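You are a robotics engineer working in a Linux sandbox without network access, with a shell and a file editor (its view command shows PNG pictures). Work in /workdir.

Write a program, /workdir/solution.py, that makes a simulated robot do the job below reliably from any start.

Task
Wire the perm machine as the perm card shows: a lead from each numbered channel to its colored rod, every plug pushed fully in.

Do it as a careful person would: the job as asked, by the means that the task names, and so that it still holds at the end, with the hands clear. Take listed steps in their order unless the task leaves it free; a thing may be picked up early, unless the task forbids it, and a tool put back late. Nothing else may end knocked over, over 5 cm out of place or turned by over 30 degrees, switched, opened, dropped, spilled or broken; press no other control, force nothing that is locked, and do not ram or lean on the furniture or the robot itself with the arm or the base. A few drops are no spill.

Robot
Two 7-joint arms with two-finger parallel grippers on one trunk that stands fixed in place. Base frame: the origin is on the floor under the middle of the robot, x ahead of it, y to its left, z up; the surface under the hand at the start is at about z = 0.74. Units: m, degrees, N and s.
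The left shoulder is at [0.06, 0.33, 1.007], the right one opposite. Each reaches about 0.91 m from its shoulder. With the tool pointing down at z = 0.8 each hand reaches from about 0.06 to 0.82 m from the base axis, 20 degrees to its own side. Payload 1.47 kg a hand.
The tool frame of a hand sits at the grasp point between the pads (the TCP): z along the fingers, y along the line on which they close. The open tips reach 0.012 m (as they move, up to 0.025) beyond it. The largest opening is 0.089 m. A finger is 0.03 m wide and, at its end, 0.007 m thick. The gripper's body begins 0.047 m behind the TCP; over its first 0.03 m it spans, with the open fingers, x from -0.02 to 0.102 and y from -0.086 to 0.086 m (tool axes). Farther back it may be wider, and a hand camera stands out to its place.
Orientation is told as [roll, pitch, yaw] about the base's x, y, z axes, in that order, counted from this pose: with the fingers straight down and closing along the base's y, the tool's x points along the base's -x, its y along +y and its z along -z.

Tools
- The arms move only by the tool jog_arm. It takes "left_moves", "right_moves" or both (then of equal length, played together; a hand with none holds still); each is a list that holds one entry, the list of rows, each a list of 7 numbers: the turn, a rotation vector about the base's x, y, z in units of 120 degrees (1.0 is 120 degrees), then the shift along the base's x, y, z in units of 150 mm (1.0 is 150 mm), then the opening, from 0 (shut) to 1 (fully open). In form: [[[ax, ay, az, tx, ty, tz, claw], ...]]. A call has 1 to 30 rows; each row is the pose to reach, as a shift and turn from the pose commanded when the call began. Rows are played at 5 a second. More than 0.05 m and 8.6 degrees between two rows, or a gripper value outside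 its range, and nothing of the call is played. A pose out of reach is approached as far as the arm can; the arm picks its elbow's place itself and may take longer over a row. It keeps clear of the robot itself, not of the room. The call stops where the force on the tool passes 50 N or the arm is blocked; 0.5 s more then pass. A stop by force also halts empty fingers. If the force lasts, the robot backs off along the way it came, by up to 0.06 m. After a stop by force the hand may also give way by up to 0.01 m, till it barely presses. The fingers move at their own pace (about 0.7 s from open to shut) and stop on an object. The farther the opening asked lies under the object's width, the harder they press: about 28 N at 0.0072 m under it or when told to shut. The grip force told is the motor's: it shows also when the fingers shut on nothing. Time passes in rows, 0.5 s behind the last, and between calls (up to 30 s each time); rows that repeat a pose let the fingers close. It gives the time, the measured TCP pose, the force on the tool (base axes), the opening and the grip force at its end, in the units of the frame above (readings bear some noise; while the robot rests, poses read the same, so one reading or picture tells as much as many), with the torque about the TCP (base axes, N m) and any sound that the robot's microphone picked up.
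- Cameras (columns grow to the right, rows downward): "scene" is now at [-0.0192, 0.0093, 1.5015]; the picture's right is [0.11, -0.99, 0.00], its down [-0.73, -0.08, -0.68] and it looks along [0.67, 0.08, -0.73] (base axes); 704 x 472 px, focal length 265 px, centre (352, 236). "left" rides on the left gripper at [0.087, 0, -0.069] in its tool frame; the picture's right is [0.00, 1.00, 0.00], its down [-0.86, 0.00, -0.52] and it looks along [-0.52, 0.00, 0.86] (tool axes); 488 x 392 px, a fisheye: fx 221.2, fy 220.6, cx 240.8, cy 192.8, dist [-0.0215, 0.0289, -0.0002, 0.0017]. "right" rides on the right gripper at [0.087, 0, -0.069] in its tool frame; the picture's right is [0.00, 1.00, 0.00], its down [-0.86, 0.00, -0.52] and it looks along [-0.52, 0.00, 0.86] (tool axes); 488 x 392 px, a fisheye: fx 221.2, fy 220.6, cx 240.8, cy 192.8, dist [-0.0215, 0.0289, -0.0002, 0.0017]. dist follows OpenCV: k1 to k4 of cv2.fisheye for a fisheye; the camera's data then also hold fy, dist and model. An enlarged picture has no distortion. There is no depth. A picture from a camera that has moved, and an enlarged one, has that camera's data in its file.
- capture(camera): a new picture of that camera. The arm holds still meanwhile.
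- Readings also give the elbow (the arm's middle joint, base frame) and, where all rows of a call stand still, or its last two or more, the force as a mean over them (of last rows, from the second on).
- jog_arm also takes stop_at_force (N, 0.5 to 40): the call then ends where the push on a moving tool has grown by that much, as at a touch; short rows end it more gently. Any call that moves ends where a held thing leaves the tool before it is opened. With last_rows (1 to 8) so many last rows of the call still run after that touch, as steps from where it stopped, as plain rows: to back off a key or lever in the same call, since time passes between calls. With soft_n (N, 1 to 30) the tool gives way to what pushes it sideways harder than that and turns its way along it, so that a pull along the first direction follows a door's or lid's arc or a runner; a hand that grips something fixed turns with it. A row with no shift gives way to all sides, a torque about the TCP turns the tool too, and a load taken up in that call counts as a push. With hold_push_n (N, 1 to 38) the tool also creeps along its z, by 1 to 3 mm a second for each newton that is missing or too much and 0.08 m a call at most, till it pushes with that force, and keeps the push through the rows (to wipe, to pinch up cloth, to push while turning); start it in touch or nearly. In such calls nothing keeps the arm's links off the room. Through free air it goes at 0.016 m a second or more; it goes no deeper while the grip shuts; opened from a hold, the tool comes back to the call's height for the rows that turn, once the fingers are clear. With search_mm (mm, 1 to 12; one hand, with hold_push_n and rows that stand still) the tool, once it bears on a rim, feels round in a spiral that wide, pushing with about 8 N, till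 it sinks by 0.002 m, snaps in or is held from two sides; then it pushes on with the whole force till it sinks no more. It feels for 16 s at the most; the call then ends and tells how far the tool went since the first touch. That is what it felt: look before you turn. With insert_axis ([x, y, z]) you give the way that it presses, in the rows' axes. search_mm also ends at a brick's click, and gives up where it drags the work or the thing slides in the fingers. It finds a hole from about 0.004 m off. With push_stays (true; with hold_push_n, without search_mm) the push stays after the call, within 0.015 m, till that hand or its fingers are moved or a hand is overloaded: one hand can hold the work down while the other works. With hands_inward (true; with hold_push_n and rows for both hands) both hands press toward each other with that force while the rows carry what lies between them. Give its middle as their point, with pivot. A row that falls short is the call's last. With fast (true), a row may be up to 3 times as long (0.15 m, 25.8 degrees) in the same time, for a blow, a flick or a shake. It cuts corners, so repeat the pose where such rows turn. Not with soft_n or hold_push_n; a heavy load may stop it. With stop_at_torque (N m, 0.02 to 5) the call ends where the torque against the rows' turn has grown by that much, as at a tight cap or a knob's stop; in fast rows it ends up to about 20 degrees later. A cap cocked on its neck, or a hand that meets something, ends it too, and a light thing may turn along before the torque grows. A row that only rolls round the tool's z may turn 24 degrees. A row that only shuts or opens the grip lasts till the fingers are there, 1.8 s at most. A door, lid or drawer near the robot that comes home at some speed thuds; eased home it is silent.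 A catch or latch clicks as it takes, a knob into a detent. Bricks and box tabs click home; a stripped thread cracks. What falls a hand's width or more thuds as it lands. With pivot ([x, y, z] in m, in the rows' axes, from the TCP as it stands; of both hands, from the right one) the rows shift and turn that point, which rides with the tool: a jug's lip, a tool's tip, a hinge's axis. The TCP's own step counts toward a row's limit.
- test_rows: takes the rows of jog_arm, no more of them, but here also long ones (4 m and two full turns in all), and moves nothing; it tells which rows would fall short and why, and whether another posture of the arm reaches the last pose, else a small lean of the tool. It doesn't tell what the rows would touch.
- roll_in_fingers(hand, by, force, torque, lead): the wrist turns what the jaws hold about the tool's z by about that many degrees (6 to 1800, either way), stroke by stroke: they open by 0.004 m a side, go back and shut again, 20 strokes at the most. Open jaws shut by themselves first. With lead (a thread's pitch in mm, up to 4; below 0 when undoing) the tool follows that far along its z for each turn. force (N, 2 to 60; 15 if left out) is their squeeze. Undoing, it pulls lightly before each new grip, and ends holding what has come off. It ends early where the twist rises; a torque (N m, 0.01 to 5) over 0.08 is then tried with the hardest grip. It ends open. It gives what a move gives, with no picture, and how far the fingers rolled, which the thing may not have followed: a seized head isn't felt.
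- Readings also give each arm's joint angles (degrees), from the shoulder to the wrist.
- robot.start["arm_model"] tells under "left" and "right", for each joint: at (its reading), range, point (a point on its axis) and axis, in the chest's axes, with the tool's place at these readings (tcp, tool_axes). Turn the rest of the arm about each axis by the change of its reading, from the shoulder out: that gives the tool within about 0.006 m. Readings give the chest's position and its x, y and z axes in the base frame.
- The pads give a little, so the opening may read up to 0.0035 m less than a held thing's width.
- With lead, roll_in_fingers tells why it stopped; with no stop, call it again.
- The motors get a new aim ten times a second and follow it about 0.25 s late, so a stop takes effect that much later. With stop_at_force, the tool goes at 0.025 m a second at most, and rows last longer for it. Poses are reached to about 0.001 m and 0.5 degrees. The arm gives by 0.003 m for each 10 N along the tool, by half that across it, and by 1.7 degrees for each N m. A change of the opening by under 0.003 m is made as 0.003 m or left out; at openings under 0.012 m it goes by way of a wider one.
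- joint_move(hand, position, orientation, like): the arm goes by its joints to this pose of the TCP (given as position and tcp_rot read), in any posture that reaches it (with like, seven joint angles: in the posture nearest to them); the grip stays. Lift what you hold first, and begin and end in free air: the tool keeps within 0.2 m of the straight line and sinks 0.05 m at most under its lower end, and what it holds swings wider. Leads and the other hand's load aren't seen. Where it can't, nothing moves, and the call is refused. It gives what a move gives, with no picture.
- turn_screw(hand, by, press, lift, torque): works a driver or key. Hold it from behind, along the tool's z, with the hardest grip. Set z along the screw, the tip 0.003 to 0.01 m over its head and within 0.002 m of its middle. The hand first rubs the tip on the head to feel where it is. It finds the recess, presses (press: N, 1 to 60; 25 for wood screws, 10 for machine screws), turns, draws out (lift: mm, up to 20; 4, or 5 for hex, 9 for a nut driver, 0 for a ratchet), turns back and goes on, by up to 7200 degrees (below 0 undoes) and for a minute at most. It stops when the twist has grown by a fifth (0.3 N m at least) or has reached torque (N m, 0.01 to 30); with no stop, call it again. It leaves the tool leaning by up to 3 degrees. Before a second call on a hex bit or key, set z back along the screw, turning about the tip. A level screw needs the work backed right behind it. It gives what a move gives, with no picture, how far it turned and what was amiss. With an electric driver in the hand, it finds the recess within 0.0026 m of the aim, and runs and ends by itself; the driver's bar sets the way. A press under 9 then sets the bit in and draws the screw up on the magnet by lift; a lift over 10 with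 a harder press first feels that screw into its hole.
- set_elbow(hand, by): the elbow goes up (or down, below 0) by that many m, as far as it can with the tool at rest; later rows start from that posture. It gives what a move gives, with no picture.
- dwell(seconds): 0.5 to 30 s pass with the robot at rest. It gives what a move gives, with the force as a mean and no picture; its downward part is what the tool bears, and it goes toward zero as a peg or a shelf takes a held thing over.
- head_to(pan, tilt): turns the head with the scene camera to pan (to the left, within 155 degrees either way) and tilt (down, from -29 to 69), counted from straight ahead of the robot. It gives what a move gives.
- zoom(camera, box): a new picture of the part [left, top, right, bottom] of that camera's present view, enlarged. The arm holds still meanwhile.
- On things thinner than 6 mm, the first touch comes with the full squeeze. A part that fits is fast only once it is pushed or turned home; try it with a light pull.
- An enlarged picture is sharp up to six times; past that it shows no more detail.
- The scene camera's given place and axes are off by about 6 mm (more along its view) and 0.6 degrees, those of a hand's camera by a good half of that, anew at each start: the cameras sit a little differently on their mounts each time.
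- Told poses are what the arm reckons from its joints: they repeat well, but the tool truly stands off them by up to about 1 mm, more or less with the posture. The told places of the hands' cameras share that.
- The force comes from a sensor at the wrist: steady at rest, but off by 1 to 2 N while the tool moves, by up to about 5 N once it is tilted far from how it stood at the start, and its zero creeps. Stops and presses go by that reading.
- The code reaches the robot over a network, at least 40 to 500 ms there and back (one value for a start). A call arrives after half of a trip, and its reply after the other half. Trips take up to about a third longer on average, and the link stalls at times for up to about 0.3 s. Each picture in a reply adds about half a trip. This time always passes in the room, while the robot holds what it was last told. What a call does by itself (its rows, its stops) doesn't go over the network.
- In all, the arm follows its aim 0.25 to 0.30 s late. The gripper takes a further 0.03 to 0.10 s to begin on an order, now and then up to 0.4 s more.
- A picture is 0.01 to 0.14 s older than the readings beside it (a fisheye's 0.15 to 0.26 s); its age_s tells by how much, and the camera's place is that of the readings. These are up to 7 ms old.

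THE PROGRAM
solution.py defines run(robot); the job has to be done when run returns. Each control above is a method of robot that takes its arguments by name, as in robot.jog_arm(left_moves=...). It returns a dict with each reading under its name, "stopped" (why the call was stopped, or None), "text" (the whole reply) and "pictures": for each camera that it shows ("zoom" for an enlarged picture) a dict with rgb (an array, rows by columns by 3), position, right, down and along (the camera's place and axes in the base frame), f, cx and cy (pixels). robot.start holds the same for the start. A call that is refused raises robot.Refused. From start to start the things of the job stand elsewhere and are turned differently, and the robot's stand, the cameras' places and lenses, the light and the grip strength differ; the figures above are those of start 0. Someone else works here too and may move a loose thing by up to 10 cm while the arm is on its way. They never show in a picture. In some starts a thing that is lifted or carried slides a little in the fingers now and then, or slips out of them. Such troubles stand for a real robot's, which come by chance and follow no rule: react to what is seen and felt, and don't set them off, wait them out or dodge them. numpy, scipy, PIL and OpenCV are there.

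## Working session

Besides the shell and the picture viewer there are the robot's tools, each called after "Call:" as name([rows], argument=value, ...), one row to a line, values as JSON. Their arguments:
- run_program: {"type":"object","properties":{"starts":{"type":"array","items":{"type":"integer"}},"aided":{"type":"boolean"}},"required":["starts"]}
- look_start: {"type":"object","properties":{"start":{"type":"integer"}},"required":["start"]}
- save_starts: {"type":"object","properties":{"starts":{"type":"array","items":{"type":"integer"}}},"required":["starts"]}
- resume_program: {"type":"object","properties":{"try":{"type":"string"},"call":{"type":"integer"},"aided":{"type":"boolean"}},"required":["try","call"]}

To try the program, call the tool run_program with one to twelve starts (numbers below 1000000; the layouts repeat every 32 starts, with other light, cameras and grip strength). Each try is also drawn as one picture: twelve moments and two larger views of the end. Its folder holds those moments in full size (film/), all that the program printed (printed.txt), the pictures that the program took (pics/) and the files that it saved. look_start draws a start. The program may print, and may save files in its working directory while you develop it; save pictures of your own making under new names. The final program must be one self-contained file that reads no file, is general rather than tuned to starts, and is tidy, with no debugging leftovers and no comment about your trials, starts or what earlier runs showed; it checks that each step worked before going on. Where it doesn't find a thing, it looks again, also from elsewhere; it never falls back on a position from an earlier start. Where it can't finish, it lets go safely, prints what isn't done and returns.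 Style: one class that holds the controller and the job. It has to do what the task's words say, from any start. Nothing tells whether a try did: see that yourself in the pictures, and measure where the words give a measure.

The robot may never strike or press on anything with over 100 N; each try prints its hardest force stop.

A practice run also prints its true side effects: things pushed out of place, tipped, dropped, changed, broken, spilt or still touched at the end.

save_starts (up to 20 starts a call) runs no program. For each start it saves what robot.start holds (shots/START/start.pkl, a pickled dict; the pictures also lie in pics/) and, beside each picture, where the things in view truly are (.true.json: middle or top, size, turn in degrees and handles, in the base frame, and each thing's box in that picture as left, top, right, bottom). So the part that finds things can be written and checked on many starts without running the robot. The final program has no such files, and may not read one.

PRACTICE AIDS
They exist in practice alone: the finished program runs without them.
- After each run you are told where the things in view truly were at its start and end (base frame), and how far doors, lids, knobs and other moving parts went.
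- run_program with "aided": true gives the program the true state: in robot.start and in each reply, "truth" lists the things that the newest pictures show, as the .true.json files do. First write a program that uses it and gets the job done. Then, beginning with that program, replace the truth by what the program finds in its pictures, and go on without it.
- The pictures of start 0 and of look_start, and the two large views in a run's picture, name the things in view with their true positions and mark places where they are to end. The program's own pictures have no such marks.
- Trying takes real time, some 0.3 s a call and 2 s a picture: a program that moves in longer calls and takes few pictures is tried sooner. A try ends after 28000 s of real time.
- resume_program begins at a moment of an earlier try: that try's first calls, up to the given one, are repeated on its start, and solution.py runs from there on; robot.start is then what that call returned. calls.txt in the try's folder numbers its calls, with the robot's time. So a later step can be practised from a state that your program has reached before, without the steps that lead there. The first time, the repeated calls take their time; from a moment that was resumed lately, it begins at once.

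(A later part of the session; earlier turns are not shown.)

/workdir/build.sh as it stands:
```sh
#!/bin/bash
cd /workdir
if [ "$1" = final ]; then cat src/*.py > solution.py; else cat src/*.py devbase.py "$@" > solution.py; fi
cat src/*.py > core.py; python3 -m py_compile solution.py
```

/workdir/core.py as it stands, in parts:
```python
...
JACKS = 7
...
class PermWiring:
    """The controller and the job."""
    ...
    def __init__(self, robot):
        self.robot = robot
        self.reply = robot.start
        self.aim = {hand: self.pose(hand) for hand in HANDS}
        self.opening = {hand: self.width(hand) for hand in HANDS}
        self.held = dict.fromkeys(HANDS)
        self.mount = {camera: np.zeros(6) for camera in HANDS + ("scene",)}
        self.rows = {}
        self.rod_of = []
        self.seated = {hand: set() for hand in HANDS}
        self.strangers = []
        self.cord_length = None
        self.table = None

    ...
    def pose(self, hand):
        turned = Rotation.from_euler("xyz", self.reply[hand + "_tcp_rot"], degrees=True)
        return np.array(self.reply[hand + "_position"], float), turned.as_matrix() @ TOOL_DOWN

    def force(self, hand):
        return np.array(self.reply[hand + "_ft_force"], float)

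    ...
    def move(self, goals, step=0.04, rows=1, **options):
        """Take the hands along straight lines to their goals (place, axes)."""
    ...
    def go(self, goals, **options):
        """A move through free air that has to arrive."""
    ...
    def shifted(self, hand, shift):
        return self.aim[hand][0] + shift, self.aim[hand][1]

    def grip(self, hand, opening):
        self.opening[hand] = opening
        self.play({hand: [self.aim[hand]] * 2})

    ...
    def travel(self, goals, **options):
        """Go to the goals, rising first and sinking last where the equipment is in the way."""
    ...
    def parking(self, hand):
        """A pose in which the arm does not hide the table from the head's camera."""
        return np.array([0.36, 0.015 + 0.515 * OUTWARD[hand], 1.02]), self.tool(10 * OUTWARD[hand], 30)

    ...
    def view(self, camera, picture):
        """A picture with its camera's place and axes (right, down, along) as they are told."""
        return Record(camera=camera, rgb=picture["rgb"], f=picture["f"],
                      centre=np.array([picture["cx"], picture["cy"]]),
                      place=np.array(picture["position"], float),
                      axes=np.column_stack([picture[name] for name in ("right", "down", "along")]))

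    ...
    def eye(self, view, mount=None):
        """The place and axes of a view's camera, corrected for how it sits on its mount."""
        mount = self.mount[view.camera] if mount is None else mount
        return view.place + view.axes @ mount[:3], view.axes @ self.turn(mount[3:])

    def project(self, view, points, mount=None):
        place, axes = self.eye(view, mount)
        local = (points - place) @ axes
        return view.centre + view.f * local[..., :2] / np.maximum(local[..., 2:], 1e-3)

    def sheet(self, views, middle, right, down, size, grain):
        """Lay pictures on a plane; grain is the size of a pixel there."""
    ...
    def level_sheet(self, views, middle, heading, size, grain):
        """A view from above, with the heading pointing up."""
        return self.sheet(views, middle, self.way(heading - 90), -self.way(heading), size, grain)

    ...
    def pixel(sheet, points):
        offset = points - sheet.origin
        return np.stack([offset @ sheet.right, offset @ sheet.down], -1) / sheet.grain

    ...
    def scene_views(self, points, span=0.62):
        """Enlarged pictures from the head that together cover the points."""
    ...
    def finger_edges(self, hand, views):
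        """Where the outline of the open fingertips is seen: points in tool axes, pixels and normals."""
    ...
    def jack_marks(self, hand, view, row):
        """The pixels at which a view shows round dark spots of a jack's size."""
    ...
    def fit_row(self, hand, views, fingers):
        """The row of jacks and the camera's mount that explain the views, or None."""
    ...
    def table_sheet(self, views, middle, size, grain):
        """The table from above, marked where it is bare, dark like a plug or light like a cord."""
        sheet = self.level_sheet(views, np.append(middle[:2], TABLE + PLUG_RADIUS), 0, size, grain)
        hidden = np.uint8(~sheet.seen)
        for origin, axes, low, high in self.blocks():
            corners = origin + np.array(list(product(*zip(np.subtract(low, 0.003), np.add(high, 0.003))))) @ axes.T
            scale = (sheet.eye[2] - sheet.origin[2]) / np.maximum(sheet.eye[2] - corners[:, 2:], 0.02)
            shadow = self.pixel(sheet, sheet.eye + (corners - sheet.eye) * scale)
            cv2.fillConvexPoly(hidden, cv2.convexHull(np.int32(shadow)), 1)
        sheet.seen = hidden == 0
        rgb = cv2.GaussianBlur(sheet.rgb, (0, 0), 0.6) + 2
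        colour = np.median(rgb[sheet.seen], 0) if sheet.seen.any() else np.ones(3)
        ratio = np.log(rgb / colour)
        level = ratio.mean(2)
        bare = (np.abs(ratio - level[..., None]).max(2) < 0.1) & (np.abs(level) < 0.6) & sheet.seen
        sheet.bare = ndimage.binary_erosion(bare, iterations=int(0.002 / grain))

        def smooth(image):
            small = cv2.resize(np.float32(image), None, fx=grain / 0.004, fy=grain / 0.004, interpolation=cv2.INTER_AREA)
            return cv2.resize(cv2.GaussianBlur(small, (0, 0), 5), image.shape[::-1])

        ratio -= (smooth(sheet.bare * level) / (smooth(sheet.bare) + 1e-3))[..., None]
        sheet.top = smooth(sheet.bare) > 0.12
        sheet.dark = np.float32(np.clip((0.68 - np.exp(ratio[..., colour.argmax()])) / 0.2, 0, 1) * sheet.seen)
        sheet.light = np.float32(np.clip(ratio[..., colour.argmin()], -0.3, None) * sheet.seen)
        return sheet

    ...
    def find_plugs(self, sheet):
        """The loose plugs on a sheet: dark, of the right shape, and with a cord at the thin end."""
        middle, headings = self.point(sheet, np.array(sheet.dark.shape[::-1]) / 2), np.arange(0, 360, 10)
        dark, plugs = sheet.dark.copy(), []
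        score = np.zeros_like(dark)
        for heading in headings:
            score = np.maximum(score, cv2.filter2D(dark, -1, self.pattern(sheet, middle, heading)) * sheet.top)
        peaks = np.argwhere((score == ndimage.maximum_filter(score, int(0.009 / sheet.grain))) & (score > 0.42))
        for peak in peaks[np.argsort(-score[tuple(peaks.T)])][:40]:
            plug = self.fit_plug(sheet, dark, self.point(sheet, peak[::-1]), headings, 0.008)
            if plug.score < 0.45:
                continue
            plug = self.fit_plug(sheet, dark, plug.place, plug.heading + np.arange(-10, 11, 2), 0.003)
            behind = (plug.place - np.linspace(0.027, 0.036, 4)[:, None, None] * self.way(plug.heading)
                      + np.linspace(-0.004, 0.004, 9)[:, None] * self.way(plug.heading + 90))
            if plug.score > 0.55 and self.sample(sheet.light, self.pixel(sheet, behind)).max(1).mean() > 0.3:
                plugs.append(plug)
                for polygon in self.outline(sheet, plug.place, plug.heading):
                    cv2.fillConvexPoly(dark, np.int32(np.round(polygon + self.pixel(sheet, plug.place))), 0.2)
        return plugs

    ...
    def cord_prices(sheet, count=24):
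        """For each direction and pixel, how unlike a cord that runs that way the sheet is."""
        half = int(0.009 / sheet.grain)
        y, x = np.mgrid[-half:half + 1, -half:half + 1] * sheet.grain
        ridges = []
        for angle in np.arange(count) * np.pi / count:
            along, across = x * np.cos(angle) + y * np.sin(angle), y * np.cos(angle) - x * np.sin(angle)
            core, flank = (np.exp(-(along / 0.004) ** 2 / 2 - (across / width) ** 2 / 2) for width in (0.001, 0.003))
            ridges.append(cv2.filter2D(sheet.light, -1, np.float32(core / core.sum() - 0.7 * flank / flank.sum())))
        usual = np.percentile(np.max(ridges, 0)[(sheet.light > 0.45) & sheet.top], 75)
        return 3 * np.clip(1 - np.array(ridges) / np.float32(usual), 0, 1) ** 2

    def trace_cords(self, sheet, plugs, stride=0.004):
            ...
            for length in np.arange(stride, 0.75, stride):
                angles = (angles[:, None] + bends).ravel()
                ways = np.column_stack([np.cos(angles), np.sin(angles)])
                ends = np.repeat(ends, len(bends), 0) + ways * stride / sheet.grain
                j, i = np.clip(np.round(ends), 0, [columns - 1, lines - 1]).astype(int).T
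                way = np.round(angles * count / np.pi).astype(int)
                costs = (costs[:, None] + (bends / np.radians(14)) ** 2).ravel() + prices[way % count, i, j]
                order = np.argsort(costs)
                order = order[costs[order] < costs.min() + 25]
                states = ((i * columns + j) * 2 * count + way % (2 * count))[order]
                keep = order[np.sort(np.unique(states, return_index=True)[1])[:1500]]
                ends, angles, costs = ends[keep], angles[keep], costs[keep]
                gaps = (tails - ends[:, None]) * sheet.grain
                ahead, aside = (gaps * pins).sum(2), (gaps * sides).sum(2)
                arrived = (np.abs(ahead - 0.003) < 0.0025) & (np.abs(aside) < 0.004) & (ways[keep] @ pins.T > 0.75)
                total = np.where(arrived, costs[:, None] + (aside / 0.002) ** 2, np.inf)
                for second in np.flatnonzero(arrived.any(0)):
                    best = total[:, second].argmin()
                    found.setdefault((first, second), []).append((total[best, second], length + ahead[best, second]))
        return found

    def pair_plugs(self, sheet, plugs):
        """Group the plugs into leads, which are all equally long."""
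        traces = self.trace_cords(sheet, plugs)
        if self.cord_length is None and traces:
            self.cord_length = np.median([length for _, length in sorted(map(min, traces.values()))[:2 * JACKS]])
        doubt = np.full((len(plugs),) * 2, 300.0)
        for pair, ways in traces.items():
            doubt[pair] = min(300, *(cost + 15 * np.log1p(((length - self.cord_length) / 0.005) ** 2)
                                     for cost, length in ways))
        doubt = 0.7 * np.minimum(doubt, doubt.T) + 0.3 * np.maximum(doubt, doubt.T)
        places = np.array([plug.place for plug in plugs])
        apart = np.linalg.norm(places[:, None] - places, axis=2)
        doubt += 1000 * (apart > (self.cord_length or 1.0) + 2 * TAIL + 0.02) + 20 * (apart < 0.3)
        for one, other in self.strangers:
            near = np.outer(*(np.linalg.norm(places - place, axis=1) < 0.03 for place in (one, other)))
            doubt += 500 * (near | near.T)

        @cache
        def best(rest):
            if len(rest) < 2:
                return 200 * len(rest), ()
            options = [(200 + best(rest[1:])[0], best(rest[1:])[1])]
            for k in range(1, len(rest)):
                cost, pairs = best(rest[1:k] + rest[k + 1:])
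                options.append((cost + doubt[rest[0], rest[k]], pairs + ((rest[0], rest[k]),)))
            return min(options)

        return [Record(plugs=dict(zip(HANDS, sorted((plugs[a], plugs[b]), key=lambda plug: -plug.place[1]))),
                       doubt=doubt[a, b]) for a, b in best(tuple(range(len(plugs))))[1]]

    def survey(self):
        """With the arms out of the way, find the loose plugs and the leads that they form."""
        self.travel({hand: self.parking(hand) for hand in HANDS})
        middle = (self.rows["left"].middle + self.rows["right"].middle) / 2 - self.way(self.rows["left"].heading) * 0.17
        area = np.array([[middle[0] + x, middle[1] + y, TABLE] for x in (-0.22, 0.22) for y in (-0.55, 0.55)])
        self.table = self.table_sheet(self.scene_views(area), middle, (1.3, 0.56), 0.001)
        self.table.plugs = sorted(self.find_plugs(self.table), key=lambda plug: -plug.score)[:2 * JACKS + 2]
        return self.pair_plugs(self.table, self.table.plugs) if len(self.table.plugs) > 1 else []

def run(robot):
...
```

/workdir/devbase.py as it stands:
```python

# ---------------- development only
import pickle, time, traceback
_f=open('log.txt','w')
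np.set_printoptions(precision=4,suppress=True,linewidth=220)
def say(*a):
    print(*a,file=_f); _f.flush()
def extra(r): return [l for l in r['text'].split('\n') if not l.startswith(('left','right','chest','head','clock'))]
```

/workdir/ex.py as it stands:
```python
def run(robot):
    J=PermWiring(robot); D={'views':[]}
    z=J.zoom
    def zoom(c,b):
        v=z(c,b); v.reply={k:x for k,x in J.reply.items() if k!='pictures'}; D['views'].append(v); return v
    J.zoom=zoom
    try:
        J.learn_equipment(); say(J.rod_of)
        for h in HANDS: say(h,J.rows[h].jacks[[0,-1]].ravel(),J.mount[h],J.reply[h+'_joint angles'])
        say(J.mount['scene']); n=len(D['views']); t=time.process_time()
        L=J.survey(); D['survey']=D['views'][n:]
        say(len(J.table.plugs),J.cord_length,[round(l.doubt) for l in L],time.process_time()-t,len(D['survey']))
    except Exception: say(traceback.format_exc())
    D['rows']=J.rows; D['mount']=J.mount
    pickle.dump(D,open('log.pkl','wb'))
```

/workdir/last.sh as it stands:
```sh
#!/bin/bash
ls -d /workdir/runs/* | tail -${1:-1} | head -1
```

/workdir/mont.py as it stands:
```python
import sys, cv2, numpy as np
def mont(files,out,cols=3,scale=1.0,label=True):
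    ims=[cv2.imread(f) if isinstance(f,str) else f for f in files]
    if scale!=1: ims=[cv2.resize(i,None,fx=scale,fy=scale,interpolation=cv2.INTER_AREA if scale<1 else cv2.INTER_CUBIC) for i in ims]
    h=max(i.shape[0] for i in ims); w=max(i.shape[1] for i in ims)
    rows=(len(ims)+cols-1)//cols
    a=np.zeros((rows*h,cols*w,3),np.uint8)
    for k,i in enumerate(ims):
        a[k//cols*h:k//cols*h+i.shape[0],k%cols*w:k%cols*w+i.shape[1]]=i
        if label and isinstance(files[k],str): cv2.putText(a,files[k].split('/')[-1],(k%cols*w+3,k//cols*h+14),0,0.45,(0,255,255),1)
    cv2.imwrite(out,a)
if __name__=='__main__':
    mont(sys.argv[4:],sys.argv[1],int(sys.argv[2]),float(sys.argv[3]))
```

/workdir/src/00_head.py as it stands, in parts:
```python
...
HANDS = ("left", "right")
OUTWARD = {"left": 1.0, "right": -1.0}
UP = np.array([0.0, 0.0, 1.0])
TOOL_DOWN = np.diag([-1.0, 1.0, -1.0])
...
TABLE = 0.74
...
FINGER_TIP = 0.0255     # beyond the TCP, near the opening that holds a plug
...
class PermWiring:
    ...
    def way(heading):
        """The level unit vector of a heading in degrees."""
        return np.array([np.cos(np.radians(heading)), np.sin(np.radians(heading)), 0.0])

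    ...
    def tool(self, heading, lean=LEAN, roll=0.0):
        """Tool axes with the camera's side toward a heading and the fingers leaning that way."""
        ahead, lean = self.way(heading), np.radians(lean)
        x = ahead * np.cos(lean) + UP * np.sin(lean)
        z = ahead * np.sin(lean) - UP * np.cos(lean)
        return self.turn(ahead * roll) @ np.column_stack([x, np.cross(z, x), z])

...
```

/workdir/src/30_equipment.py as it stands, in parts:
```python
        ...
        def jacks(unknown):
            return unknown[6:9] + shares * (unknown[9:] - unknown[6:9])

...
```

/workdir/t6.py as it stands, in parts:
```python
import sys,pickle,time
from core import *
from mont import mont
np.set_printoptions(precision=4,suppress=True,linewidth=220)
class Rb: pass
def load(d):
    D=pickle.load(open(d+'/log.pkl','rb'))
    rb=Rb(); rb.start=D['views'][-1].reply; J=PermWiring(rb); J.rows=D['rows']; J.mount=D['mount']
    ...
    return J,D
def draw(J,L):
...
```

View /workdir/pics/a.png

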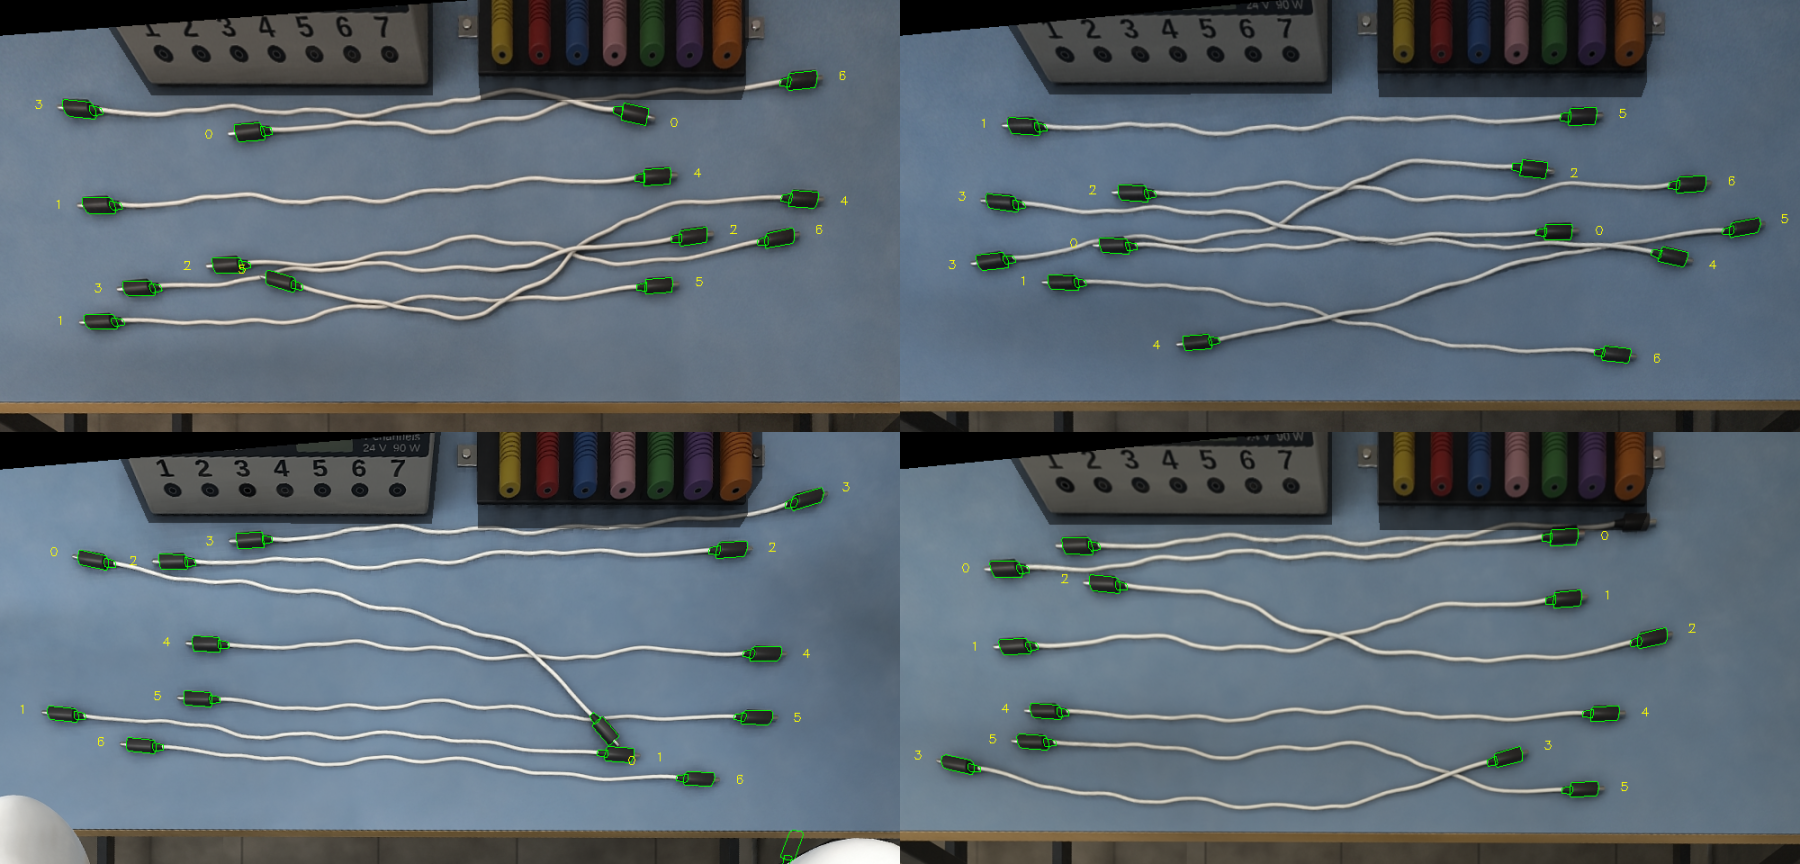

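```bash
cd /workdir && python3 - <<'E'
s=open('src/40_table.py').read()
s=s.replace("""            corners = origin + np.array(list(product(*zip(np.subtract(low, 0.003), np.add(high, 0.003))))) @ axes.T
            scale = (sheet.eye[2] - sheet.origin[2]) / np.maximum(sheet.eye[2] - corners[:, 2:], 0.02)
""","""            corners = origin + np.array(list(product(*zip(np.subtract(low, 0.002), np.add(high, 0.002))))) @ axes.T
            above = sheet.eye[2] - sheet.origin[2]
            scale = above / np.clip(sheet.eye[2] - corners[:, 2:], 0.02, above)
""")
s=s.replace("        sheet.top = smooth(sheet.bare) > 0.12\n","")
s=s.replace(" * sheet.top)",")").replace("[(sheet.light > 0.45) & sheet.top]","[(sheet.light > 0.45) & sheet.top]")
s=s.replace("""        if self.cord_length is None and traces:
            self.cord_length = np.median([length for _, length in sorted(map(min, traces.values()))[:2 * JACKS]])
        doubt = np.full((len(plugs),) * 2, 300.0)
        for pair, ways in traces.items():
            doubt[pair] = min(300, *(cost + 15 * np.log1p(((length - self.cord_length) / 0.005) ** 2)
                                     for cost, length in ways))
        doubt = 0.7 * np.minimum(doubt, doubt.T) + 0.3 * np.maximum(doubt, doubt.T)
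""","""
        def doubts(cord_length):
            table = np.full((len(plugs),) * 2, 300.0)
            for pair, ways in traces.items():
                costs, lengths = np.transpose(ways)
                table[pair] = min(300, (costs + 15 * np.log1p(((lengths - cord_length) / 0.005) ** 2)).min())
            return 0.7 * np.minimum(table, table.T) + 0.3 * np.maximum(table, table.T)

        if self.cord_length is None:
            self.cord_length = min(np.arange(0.4, 0.75, 0.002), key=lambda length: doubts(length).min(1).sum())
        doubt = doubts(self.cord_length)
""").replace("(self.cord_length or 1.0)","self.cord_length")
s=s.replace("""        self.table = self.table_sheet(self.scene_views(area), middle, (1.3, 0.56), 0.001)
        self.table.plugs = sorted(self.find_plugs(self.table), key=lambda plug: -plug.score)[:2 * JACKS + 2]
        return self.pair_plugs(self.table, self.table.plugs) if len(self.table.plugs) > 1 else []
""","""        sheet = self.table = self.table_sheet(self.scene_views(area), middle, (1.3, 0.56), 0.001)
        wide = cv2.findNonZero(cv2.erode(np.uint8(sheet.bare), np.ones((25, 25))))
        top = cv2.fillConvexPoly(np.zeros(sheet.bare.shape, np.uint8), cv2.convexHull(wide), 1)
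        sheet.top = cv2.dilate(top, np.ones((31, 31))) > 0
        sheet.dark *= sheet.top
        sheet.plugs = self.find_plugs(sheet)[:2 * JACKS + 2]
        return self.pair_plugs(sheet, sheet.plugs) if len(sheet.plugs) > 1 else []
""")
s=s.replace("costs.min() + 25]","costs.min() + 20]").replace("[:1500]]","[:700]]")
s=s.replace("""                gaps = (tails - ends[:, None])""","""                if length < 0.38:
                    continue
                gaps = (tails - ends[:, None])""")
open('src/40_table.py','w').write(s)
E
./build.sh ex.py; python3 t6.py runs/016_start{0,9,3,4,1,5,8}; cat > t5.py <<'E'
import sys,pickle
from core import *
from mont import mont
np.set_printoptions(precision=4,suppress=True,linewidth=220)
class Rb: pass
d=sys.argv[1]; h=sys.argv[2]
D=pickle.load(open(d+'/log.pkl','rb'))
vs=[v for v in D['views'] if v.camera==h][:5]
rb=Rb(); rb.start=vs[-1].reply; J=PermWiring(rb); J.rows=dict(D['rows'])
F=J.finger_edges(h,vs); r=J.fit_row(h,vs,F); ims=[]; print(len(F[0]),r and r[1])
r=r or (J.rows[h],np.zeros(6))
for v in vs:
    m=J.jack_marks(h,v,J.rows[h]); p=J.project(v,r[0].jacks,r[1])
    o=m[np.linalg.norm(p[:,None]-m,axis=2).argmin(1)]-p
    print(v.reply[h+'_joint angles'],[np.round(x,1).tolist() for x in o if abs(x).max()<12])
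    im=cv2.resize(v.rgb[...,::-1],None,fx=1,fy=1)
    for q in m: cv2.circle(im,tuple(np.int32(q)),2,(0,0,255),-1)
    for q in p: cv2.circle(im,tuple(np.int32(q)),4,(0,255,0),1)
    ims.append(im)
for q in F[1]: cv2.circle(im,tuple(np.int32(q)),1,(0,255,255),-1)
mont(ims,'pics/b.png',3,1)
E
python3 t5.py runs/016_start0 right; python3 t5.py runs/016_start8 left;  python3 t5.py runs/016_start6 left
```

```text
runs/016_start0 14 0.5760000000000002 [5, 8, 7, 9, 12, 11, 17] 7.8 0.76696813
runs/016_start9 14 0.5760000000000002 [5, 111, 11, 6, 10, 7, 8] 6.0 0.7864736
runs/016_start3 14 0.5760000000000002 [5, 7, 23, 6, 8, 20, 7] 6.2 0.7455803
runs/016_start4 14 0.5780000000000002 [7, 17, 6, 6, 7, 7, 7] 5.9 0.734298
runs/016_start1 14 0.5780000000000002 [6, 7, 11, 10, 6, 6, 8] 6.1 0.79931796
runs/016_start5 14 0.5780000000000002 [10, 30, 6, 26, 7, 7, 7] 6.1 0.7425166
runs/016_start8 14 0.5740000000000002 [8, 6, 8, 6, 7, 8, 10] 5.6 0.7710328
41 [ 0.0013 -0.0017  0.0002 -1.1283 -0.1197  0.3498]
[6.4, 7.3, 9.3, 134.1, -65.8, 10.6, 77.2] [[0.7, 0.9], [0.5, 1.0], [0.4, 1.0], [0.4, 1.1], [0.4, 1.2]]
[16.8, 25.2, 2.1, 120.4, -87.5, 11.2, 101.9] [[-0.4, -0.6], [-0.3, -0.6], [-0.1, -0.5], [-0.0, -0.4], [0.0, -0.3]]
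[21.5, 19.5, 7.6, 124.1, -76.7, 18.4, 98.3] [[-0.2, -0.5], [-0.2, -0.3], [-0.2, -0.2], [-0.2, -0.1], [-0.3, -0.1], [-0.3, -0.0], [-0.4, 0.0]]
[25.0, 32.8, 9.1, 109.0, -73.5, 23.1, 96.6] [[1.0, 0.6], [0.8, 0.7], [0.5, 0.8], [0.2, 0.8], [-0.0, 0.7]]
[25.8, 23.8, 15.9, 110.1, -59.9, 31.9, 86.7] [[-1.2, -0.6], [-0.8, -0.5], [-0.5, -0.2], [-0.1, -0.4], [0.1, -0.3], [0.3, -0.1]]
42 [-0.0044  0.      0.0001 -0.0501  0.4464 -0.1732]
[-45.7, -3.1, 48.1, 153.1, 0.8, -5.7, 3.4] [[-0.3, 0.5], [-0.2, 0.3], [-0.3, 0.2], [-0.3, -0.0], [-0.5, -0.2]]
[-38.6, 23.0, 38.5, 130.9, -113.6, 11.8, 104.8] [[-1.7, -0.4], [-0.7, -0.5], [0.2, -0.7], [0.9, -0.9]]
[-34.6, 11.5, 43.0, 138.7, -101.2, 11.9, 104.3] [[0.9, 0.1], [1.2, 0.1], [1.4, 0.2], [1.5, 0.2], [1.5, 0.3], [1.3, 0.4]]
[-24.9, 27.0, 43.3, 127.7, -100.7, 24.6, 104.1] [[-0.3, 0.4], [-0.1, 0.3], [0.0, 0.2], [-0.0, 0.2], [-0.4, -0.1]]
[-27.5, 10.3, 52.1, 133.3, -72.9, 22.0, 88.2] [[-0.0, -0.0], [-0.1, -0.1], [0.0, -0.2], [-0.1, -0.2], [-0.3, -0.3], [-0.4, -0.3]]
42 None
[-4.1, 8.1, 1.7, 138.8, -32.0, -2.3, 29.6] []
[25.6, 27.5, -25.6, 130.2, -37.6, -13.4, 45.1] []
[50.7, 20.6, -41.2, 137.9, -30.7, -9.4, 46.8] []
[46.9, 31.5, -31.9, 125.4, -25.9, -6.4, 49.8] []
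[61.1, 18.0, -39.5, 127.8, -27.8, 6.9, 52.4] []
```

View /workdir/pics/b.png

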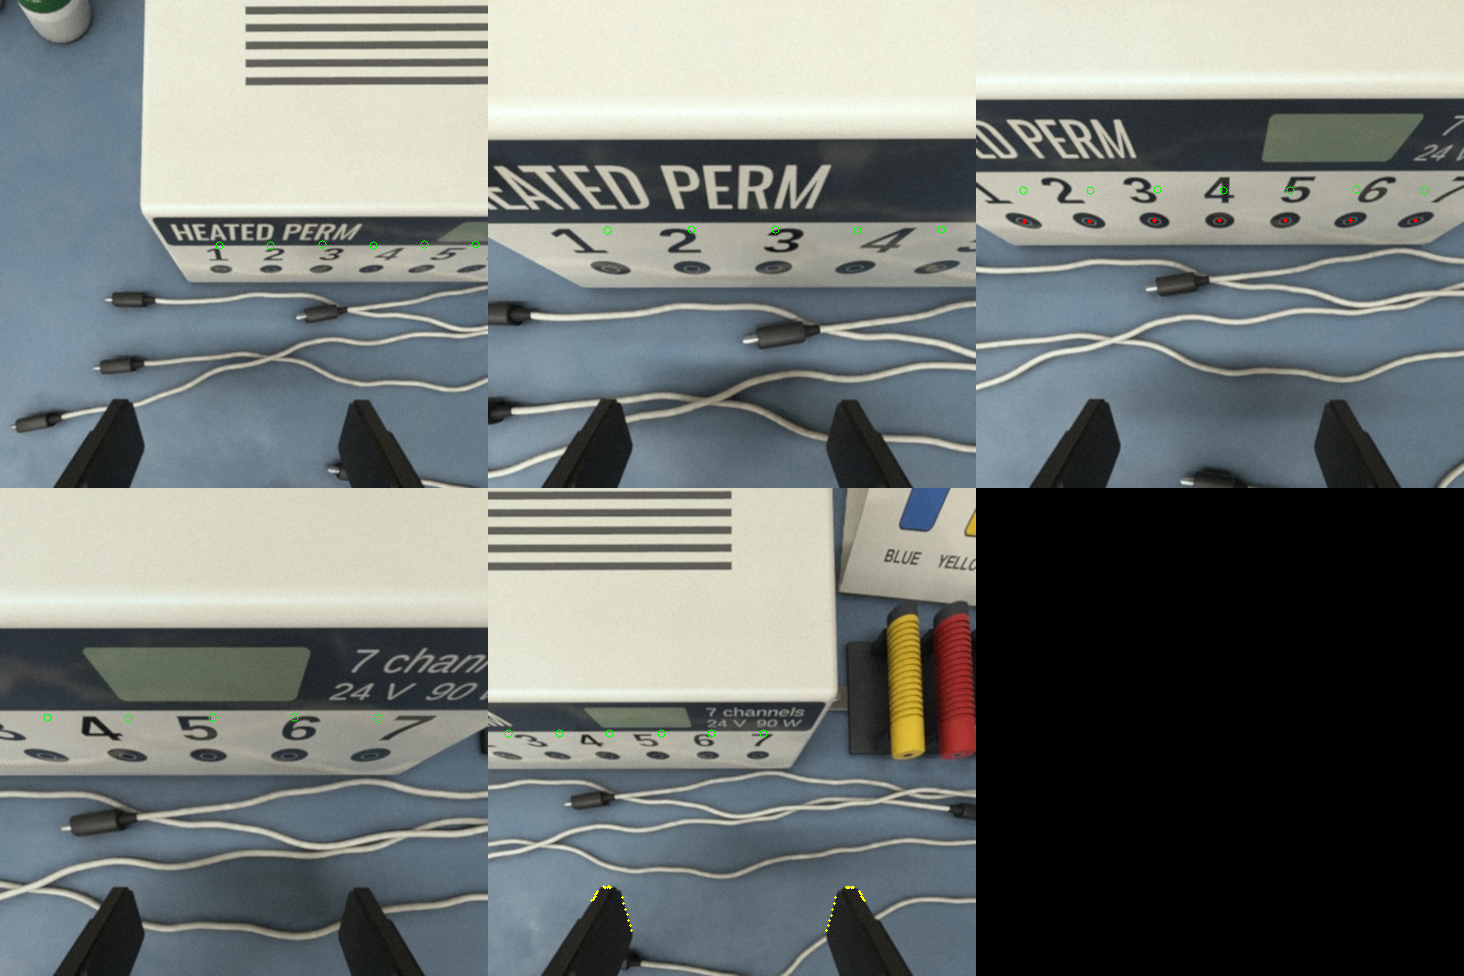

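```bash
cd /workdir
grep -h "truth\|centre" runs/009_start0/log.txt | tail -3 | cut -c1-300; cat > ex.py <<'E'
def up(J,h,lean=0): return J.tool(h+180,-lean)
def show(J,h,tag):
    r=J.reply; say(tag,r['clock'],r[h+'_position'],r[h+'_tcp_rot'],'F',r[h+'_ft_force'],'M',r[h+'_moment'],'w',r[h+'_gripper_width'],r[h+'_gripper_force'],r['stopped'],extra(r))
def jm(J,h,p,R,like):
    a=Rotation.from_matrix(R@TOOL_DOWN).as_euler('xyz',degrees=True)
    J.reply=J.robot.joint_move(hand=h,position=list(map(float,p)),orientation=a.tolist(),like=like); J.aim[h]=(np.array(p),R)
def run(robot):
    J=PermWiring(robot); D=pickle.load(open('/workdir/runs/016_start1/log.pkl','rb')); J.rows=D['rows']; J.mount=D['mount']; V=[]
    def zoom(c,b):
        v=J.zoom(c,b); v.reply={k:x for k,x in J.reply.items() if k!='pictures'}; V.append(v); return v
    try:
        h='left'
        for k in HANDS: jm(J,k,J.parking(k)[0],up(J,90*OUTWARD[k]),[-30,-25,0,120,0,80,-120]); say(J.reply[k+'_joint angles'])
        p=np.array([0.55,0.517,0.747]); J.opening[h]=0.03
        J.travel({h:(p+UP*0.085,up(J,90))}); say(J.reply[h+'_joint angles'])
        v=zoom(h,[180,130,300,250]); S=J.table_sheet([v],p,(0.1,0.1),0.0004); pl=J.find_plugs(S); say(pl)
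        pl=pl[0]; g=pl.place-J.way(pl.heading)*0.005; g[2]=TABLE+FINGER_TIP+0.004
        J.opening[h]=0.022; R=up(J,pl.heading)
        J.go({h:(g+UP*0.02,R)}); J.go({h:(g,R)}); show(J,h,'above')
        J.move({h:(g-UP*0.007,R)},step=0.0012,stop_at_force=2); show(J,h,'touch')
        J.move({h:(J.pose(h)[0]*[0,0,1]+g*[1,1,0]+UP*0.0008,R)}); show(J,h,'up'); zoom(h,[180,190,300,310])
        J.grip(h,0); show(J,h,'grip'); zoom(h,[180,190,300,310])
        J.go({h:J.shifted(h,UP*0.05)}); show(J,h,'lift'); zoom(h,[180,190,300,310])
        jack=J.rows[h].jacks[1]
        J.travel({h:(jack+[-0.09,0,0.03],up(J,0))}); show(J,h,'standoff'); say(J.reply[h+'_joint angles']); zoom(h,[160,140,320,300])
        J.go({h:(jack+[-0.05,0,0.0193],up(J,0))}); show(J,h,'near'); say(J.reply[h+'_joint angles']); zoom(h,[160,160,320,320])
        J.go({h:(jack+[-0.035,0,0.0193],up(J,0))}); show(J,h,'nearer'); say(J.reply[h+'_joint angles']); zoom(h,[190,180,290,280])
    except Exception: say(traceback.format_exc())
    pickle.dump(V,open('log.pkl','wb'))
E
./build.sh ex.py
```

```text
(no output)
```

Call:
resume_program(try="016_start1", call=2)

```text
start 1: the program ran to its end; ended at 40 s after 21 calls; force stops 1, the hardest at 50 N; side effects: wperm pluga is still touched; picture: runs/017_start1/film.png
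truly, at the start (base frame, m): perm lead middle [0.333, 0.107, 0.742]; perm lead plug middle [0.354, 0.411, 0.747], turned 149.0 degrees; perm lead plug middle [0.315, -0.199, 0.747], turned 9.0 degrees; perm lead middle [0.355, 0.198, 0.743]; perm lead plug middle [0.393, 0.505, 0.747], turned 155.0 degrees; perm lead plug middle [0.308, -0.107, 0.747], turned 10.0 degrees; perm lead middle [0.415, 0.08, 0.742]; perm lead plug middle [0.426, 0.391, 0.747], turned 160.0 degrees; perm lead plug middle [0.406, -0.23, 0.747], turned 17.0 degrees; perm lead middle [0.559, 0.207, 0.742]; perm lead plug middle [0.55, 0.517, 0.747], turned 162.0 degrees; perm lead plug middle [0.582, -0.103, 0.747], turned 168.0 degrees; perm lead middle [0.459, 0.085, 0.743]; perm lead plug middle [0.478, 0.393, 0.747], turned -101.0 degrees; perm lead plug middle [0.46, -0.225, 0.747], turned 160.0 degrees; perm lead middle [0.483, 0.179, 0.743]
truly, at the end (base frame, m): perm lead middle [0.333, 0.107, 0.742]; perm lead plug middle [0.354, 0.411, 0.747], turned 149.0 degrees; perm lead plug middle [0.315, -0.199, 0.747], turned 9.0 degrees; perm lead middle [0.355, 0.198, 0.743]; perm lead plug middle [0.393, 0.505, 0.747], turned 155.0 degrees; perm lead plug middle [0.308, -0.107, 0.747], turned 10.0 degrees; perm lead middle [0.415, 0.08, 0.742]; perm lead plug middle [0.426, 0.391, 0.747], turned 160.0 degrees; perm lead plug middle [0.406, -0.23, 0.747], turned 17.0 degrees; perm lead middle [0.535, 0.176, 0.748]; perm lead plug middle [0.58, 0.384, 0.777], turned 81.0 degrees; perm lead plug middle [0.583, -0.119, 0.747], turned 175.0 degrees; perm lead middle [0.459, 0.085, 0.743]; perm lead plug middle [0.478, 0.393, 0.747], turned -96.0 degrees; perm lead plug middle [0.46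, -0.225, 0.747], turned 165.0 degrees; perm lead middle [0.483, 0.179, 0.743]
```

```bash
cd /workdir && d=$(./last.sh); cat $d/log.txt; cat $d/calls.txt | tail -3; python3 mont.py pics/a.png 4 0.8 $d/pics/*zoom.png
```

```text
[-22.8, -23.1, -9.2, 130.5, -3.8, 72.4, -120.3]
[-4.9, -53.2, -23.6, 154.4, -25.4, 52.7, -25.9]
[-16.7, 20.3, -4.5, 114.2, 2.3, 45.8, -112.6]
[namespace(place=array([0.5523, 0.5175, 0.747 ]), score=np.float32(0.7901247), heading=95.53023636190107)]
above 21.5 [0.5532, 0.5119, 0.7692] [-0.2, 0.1, 95.5] F [-0.1, -0.1, 0.2] M [0.01, -0.02, 0.0] w 0.022 0.1 None ['stops so far: 1, the hardest at 50 N']
touch 23.5 [0.5538, 0.5123, 0.7655] [-0.2, 0.1, 95.5] F [-0.1, -0.1, 0.5] M [0.0, -0.02, 0.0] w 0.022 0.1 stopped in row 6 (left hand): the force on the tool changed by as much as was asked; the commanded pose now lies on the row's line, as far along as the tool got ['stops so far: 1, the hardest at 50 N', "stopped in row 6 (left hand): the force on the tool changed by as much as was asked; the commanded pose now lies on the row's line, as far along as the tool got"]
up 24.6 [0.5527, 0.5121, 0.7664] [0.4, -0.3, 95.5] F [-0.1, 0.2, 0.2] M [-0.02, -0.02, 0.0] w 0.022 0.2 None ['stops so far: 1, the hardest at 50 N']
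grip 26.8 [0.5529, 0.512, 0.7664] [0.4, -0.3, 95.5] F [0.0, 0.1, 0.3] M [-0.02, 0.0, 0.0] w 0.0137 27.7 None ['stops so far: 1, the hardest at 50 N']
lift 28.7 [0.5522, 0.5118, 0.8158] [0.4, -0.3, 95.5] F [-0.2, 0.1, 0.3] M [-0.02, -0.02, -0.01] w 0.0137 28.1 None ['stops so far: 1, the hardest at 50 N']
standoff 35.3 [0.5195, 0.3838, 0.8086] [0.3, -0.2, 0.2] F [-0.2, 0.4, -0.2] M [-0.04, -0.03, 0.01] w 0.0137 28.0 None ['stops so far: 1, the hardest at 50 N']
[-49.2, 17.6, 42.8, 129.3, -19.6, 38.9, -172.2]
near 37.3 [0.5597, 0.3845, 0.797] [0.3, -0.3, 0.2] F [0.1, 0.2, 0.1] M [-0.04, 0.01, 0.0] w 0.0137 27.8 None ['stops so far: 1, the hardest at 50 N']
[-43.6, 26.1, 38.8, 120.1, -25.0, 41.5, -168.4]
nearer 39.0 [0.5741, 0.3837, 0.7969] [0.2, -0.2, 0.2] F [-0.1, 0.4, -0.1] M [-0.05, -0.02, 0.0] w 0.0137 27.9 None ['stops so far: 1, the hardest at 50 N']
[-42.0, 28.4, 38.0, 116.6, -25.8, 43.1, -167.9]
21 37.7 s zoom
22 39.0 s jog_arm
23 39.4 s zoom
```

View /workdir/pics/a.png

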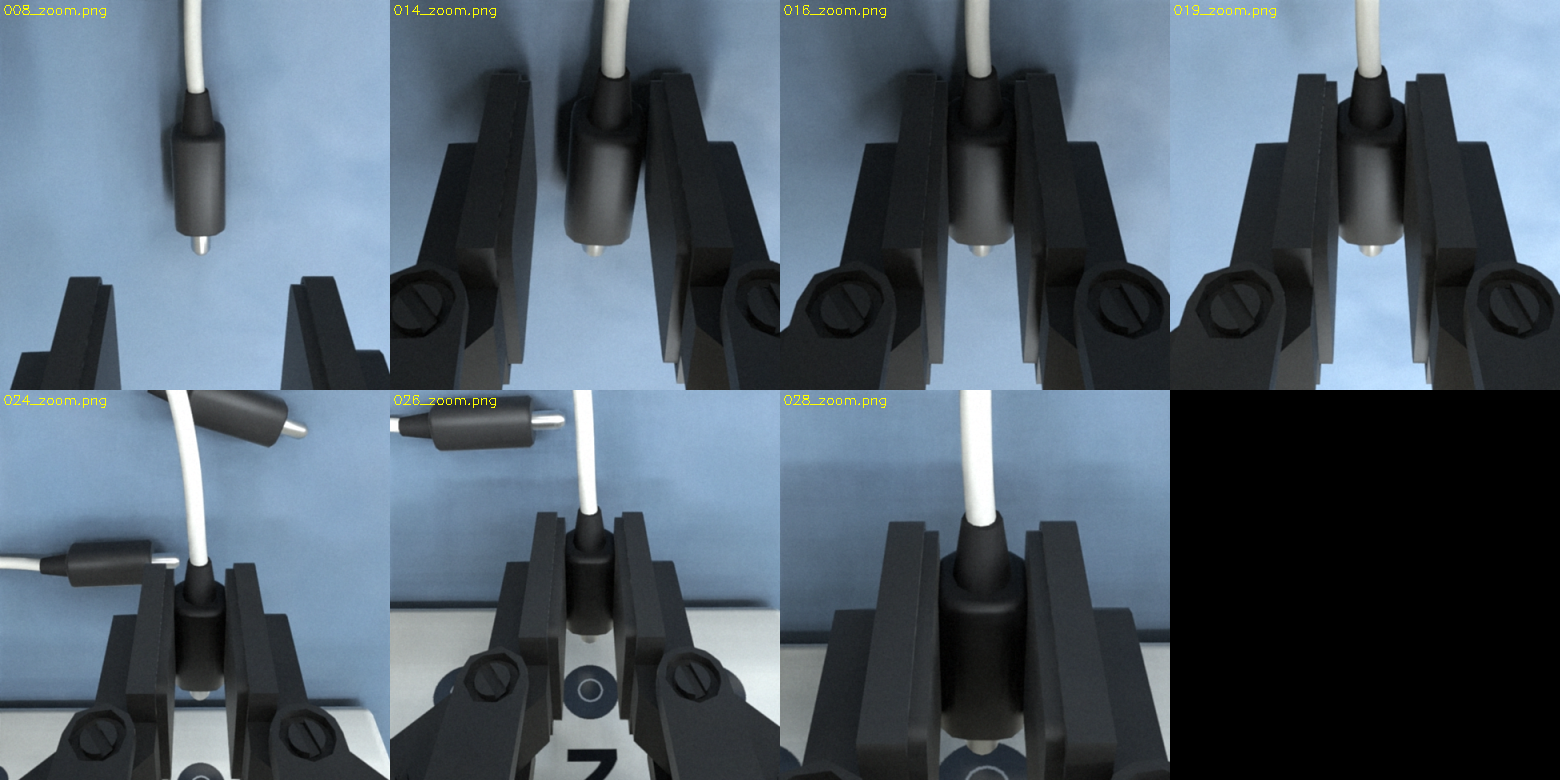

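```bash
cd /workdir && d=$(./last.sh); head -9 $d/calls.txt; ls $d/film; python3 mont.py pics/a.png 4 0.55 $(ls $d/film/* | head -8)
```

```text
1 4.8 s joint_move
2 8.7 s joint_move
3 11.6 s joint_move
4 13.7 s joint_move
5 16.8 s jog_arm
6 17.2 s zoom
7 19.6 s jog_arm
8 21.5 s jog_arm
9 23.5 s jog_arm
00_0s.png
01_9s.png
02_9s.png
03_17s.png
04_24s.png
05_24s.png
06_29s.png
07_29s.png
08_34s.png
09_39s.png
10_39s.png
11_40s.png
```

View /workdir/pics/a.png

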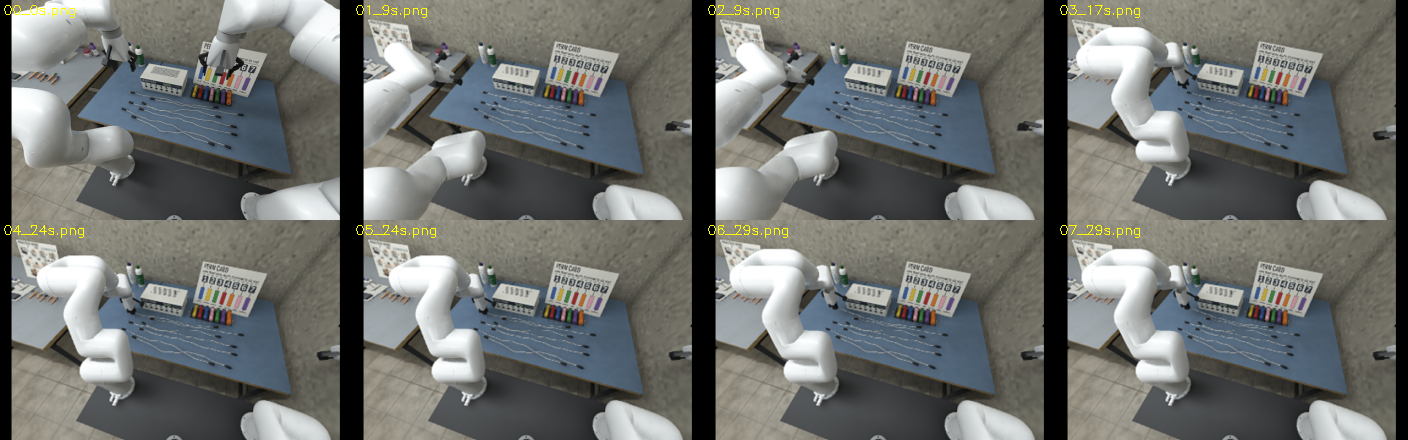

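```bash
cd /workdir && cat > t7.py <<'E'
from t6 import *
import json,glob
ims=[]
for s in (1,3,8,4):
    d=f'runs/016_start{s}'; J,D=load(d)
    f=sorted(glob.glob(d+'/pics/*_scene.png'))[1]; P=json.load(open(f[:-3]+'json')); P['rgb']=cv2.imread(f)[...,::-1]
    v=J.view('scene',P); S=J.level_sheet([v],np.array([0.6,0,TABLE]),0,(2.0,1.1),0.0025)
    im=S.rgb[...,::-1].astype(np.uint8).copy()
    for y in np.arange(-0.9,0.91,0.1):
        for x in np.arange(0.2,1.11,0.1):
            q=tuple(np.int32(J.pixel(S,np.array([x,y,TABLE])))); cv2.circle(im,q,1,(0,0,255),-1)
        cv2.putText(im,f'{y:.1f}',(q[0]-12,q[1]-6),0,0.35,(0,255,255))
    cv2.putText(im,f"{s} last rod {J.rows['right'].jacks[-1][:2]}",(10,430),0,0.5,(0,255,255))
    ims.append(im)
mont(ims,'pics/a.png',2)
E
python3 t7.py
```

```text
(no output)
```

View /workdir/pics/a.png

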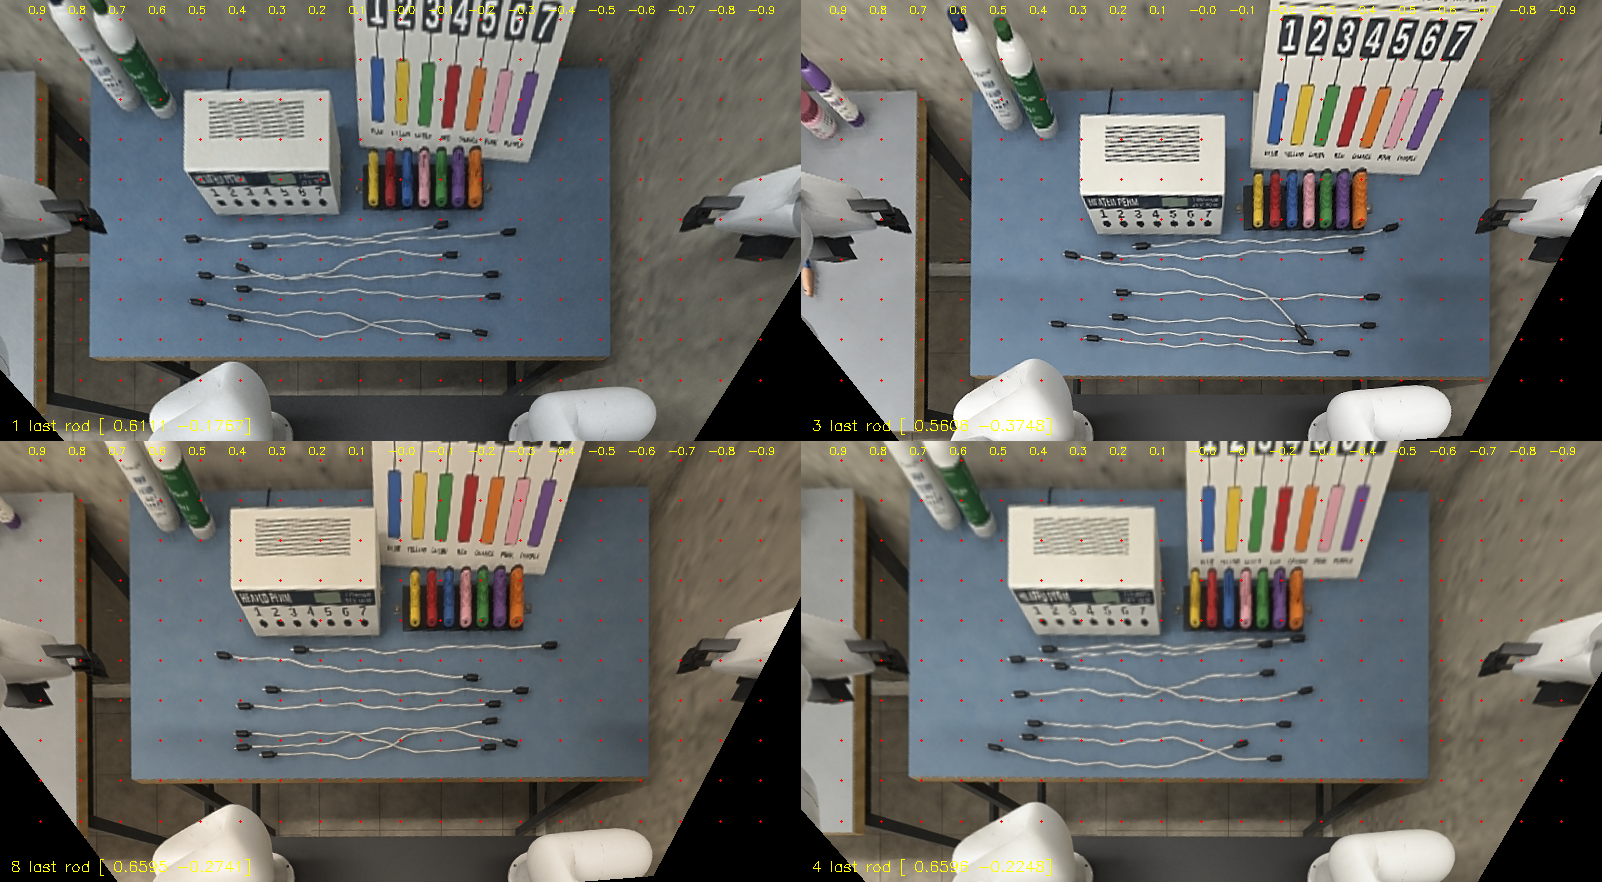

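```bash
cd /workdir
cat > dev2.py <<'E'
def up(J,h,lean=0): return J.tool(h+180,-lean)
def show(J,h,tag):
    r=J.reply; say(tag,r[h+'_position'],r[h+'_tcp_rot'],'F',r[h+'_ft_force'],'M',r[h+'_moment'],'w',r[h+'_gripper_width'],r[h+'_gripper_force'],(r['stopped'] or '')[:20],[l for l in extra(r) if 'stop' not in l])
E
cat > ex.py <<'E'
def run(robot):
    J=PermWiring(robot); h='left'; J.opening[h]=0; R=up(J,0)
    p0=np.array([0.5753,0.3848,0.7975]); J.aim[h]=(np.array([0.6104,0.3847,0.7783])+[-0.035,0,0.0193],R)
    try:
        for dy,dz in ((0,0),(0,1),(0,2),(0,3),(0,-1),(0,-2),(0,-3),(1,0),(2,0),(3,0),(-1,0),(-2,0),(-3,0)):
            p=p0+[0,dy/1000,dz/1000]; J.move({h:(p,R)}); J.move({h:(p+[0.004,0,0],R)}); say('--',dy,dz); show(J,h,'s')
            for k in range(4,20,2):
                J.move({h:(p+[0.002+k/1000,0,0],R)},rows=2); 
                if J.force(h)[0]<-1: show(J,h,k)
                if J.force(h)[0]<-9: break
            J.move({h:(p,R)},step=0.004)
    except Exception: say(traceback.format_exc())
E
./build.sh dev2.py ex.py
```

```text
(no output)
```

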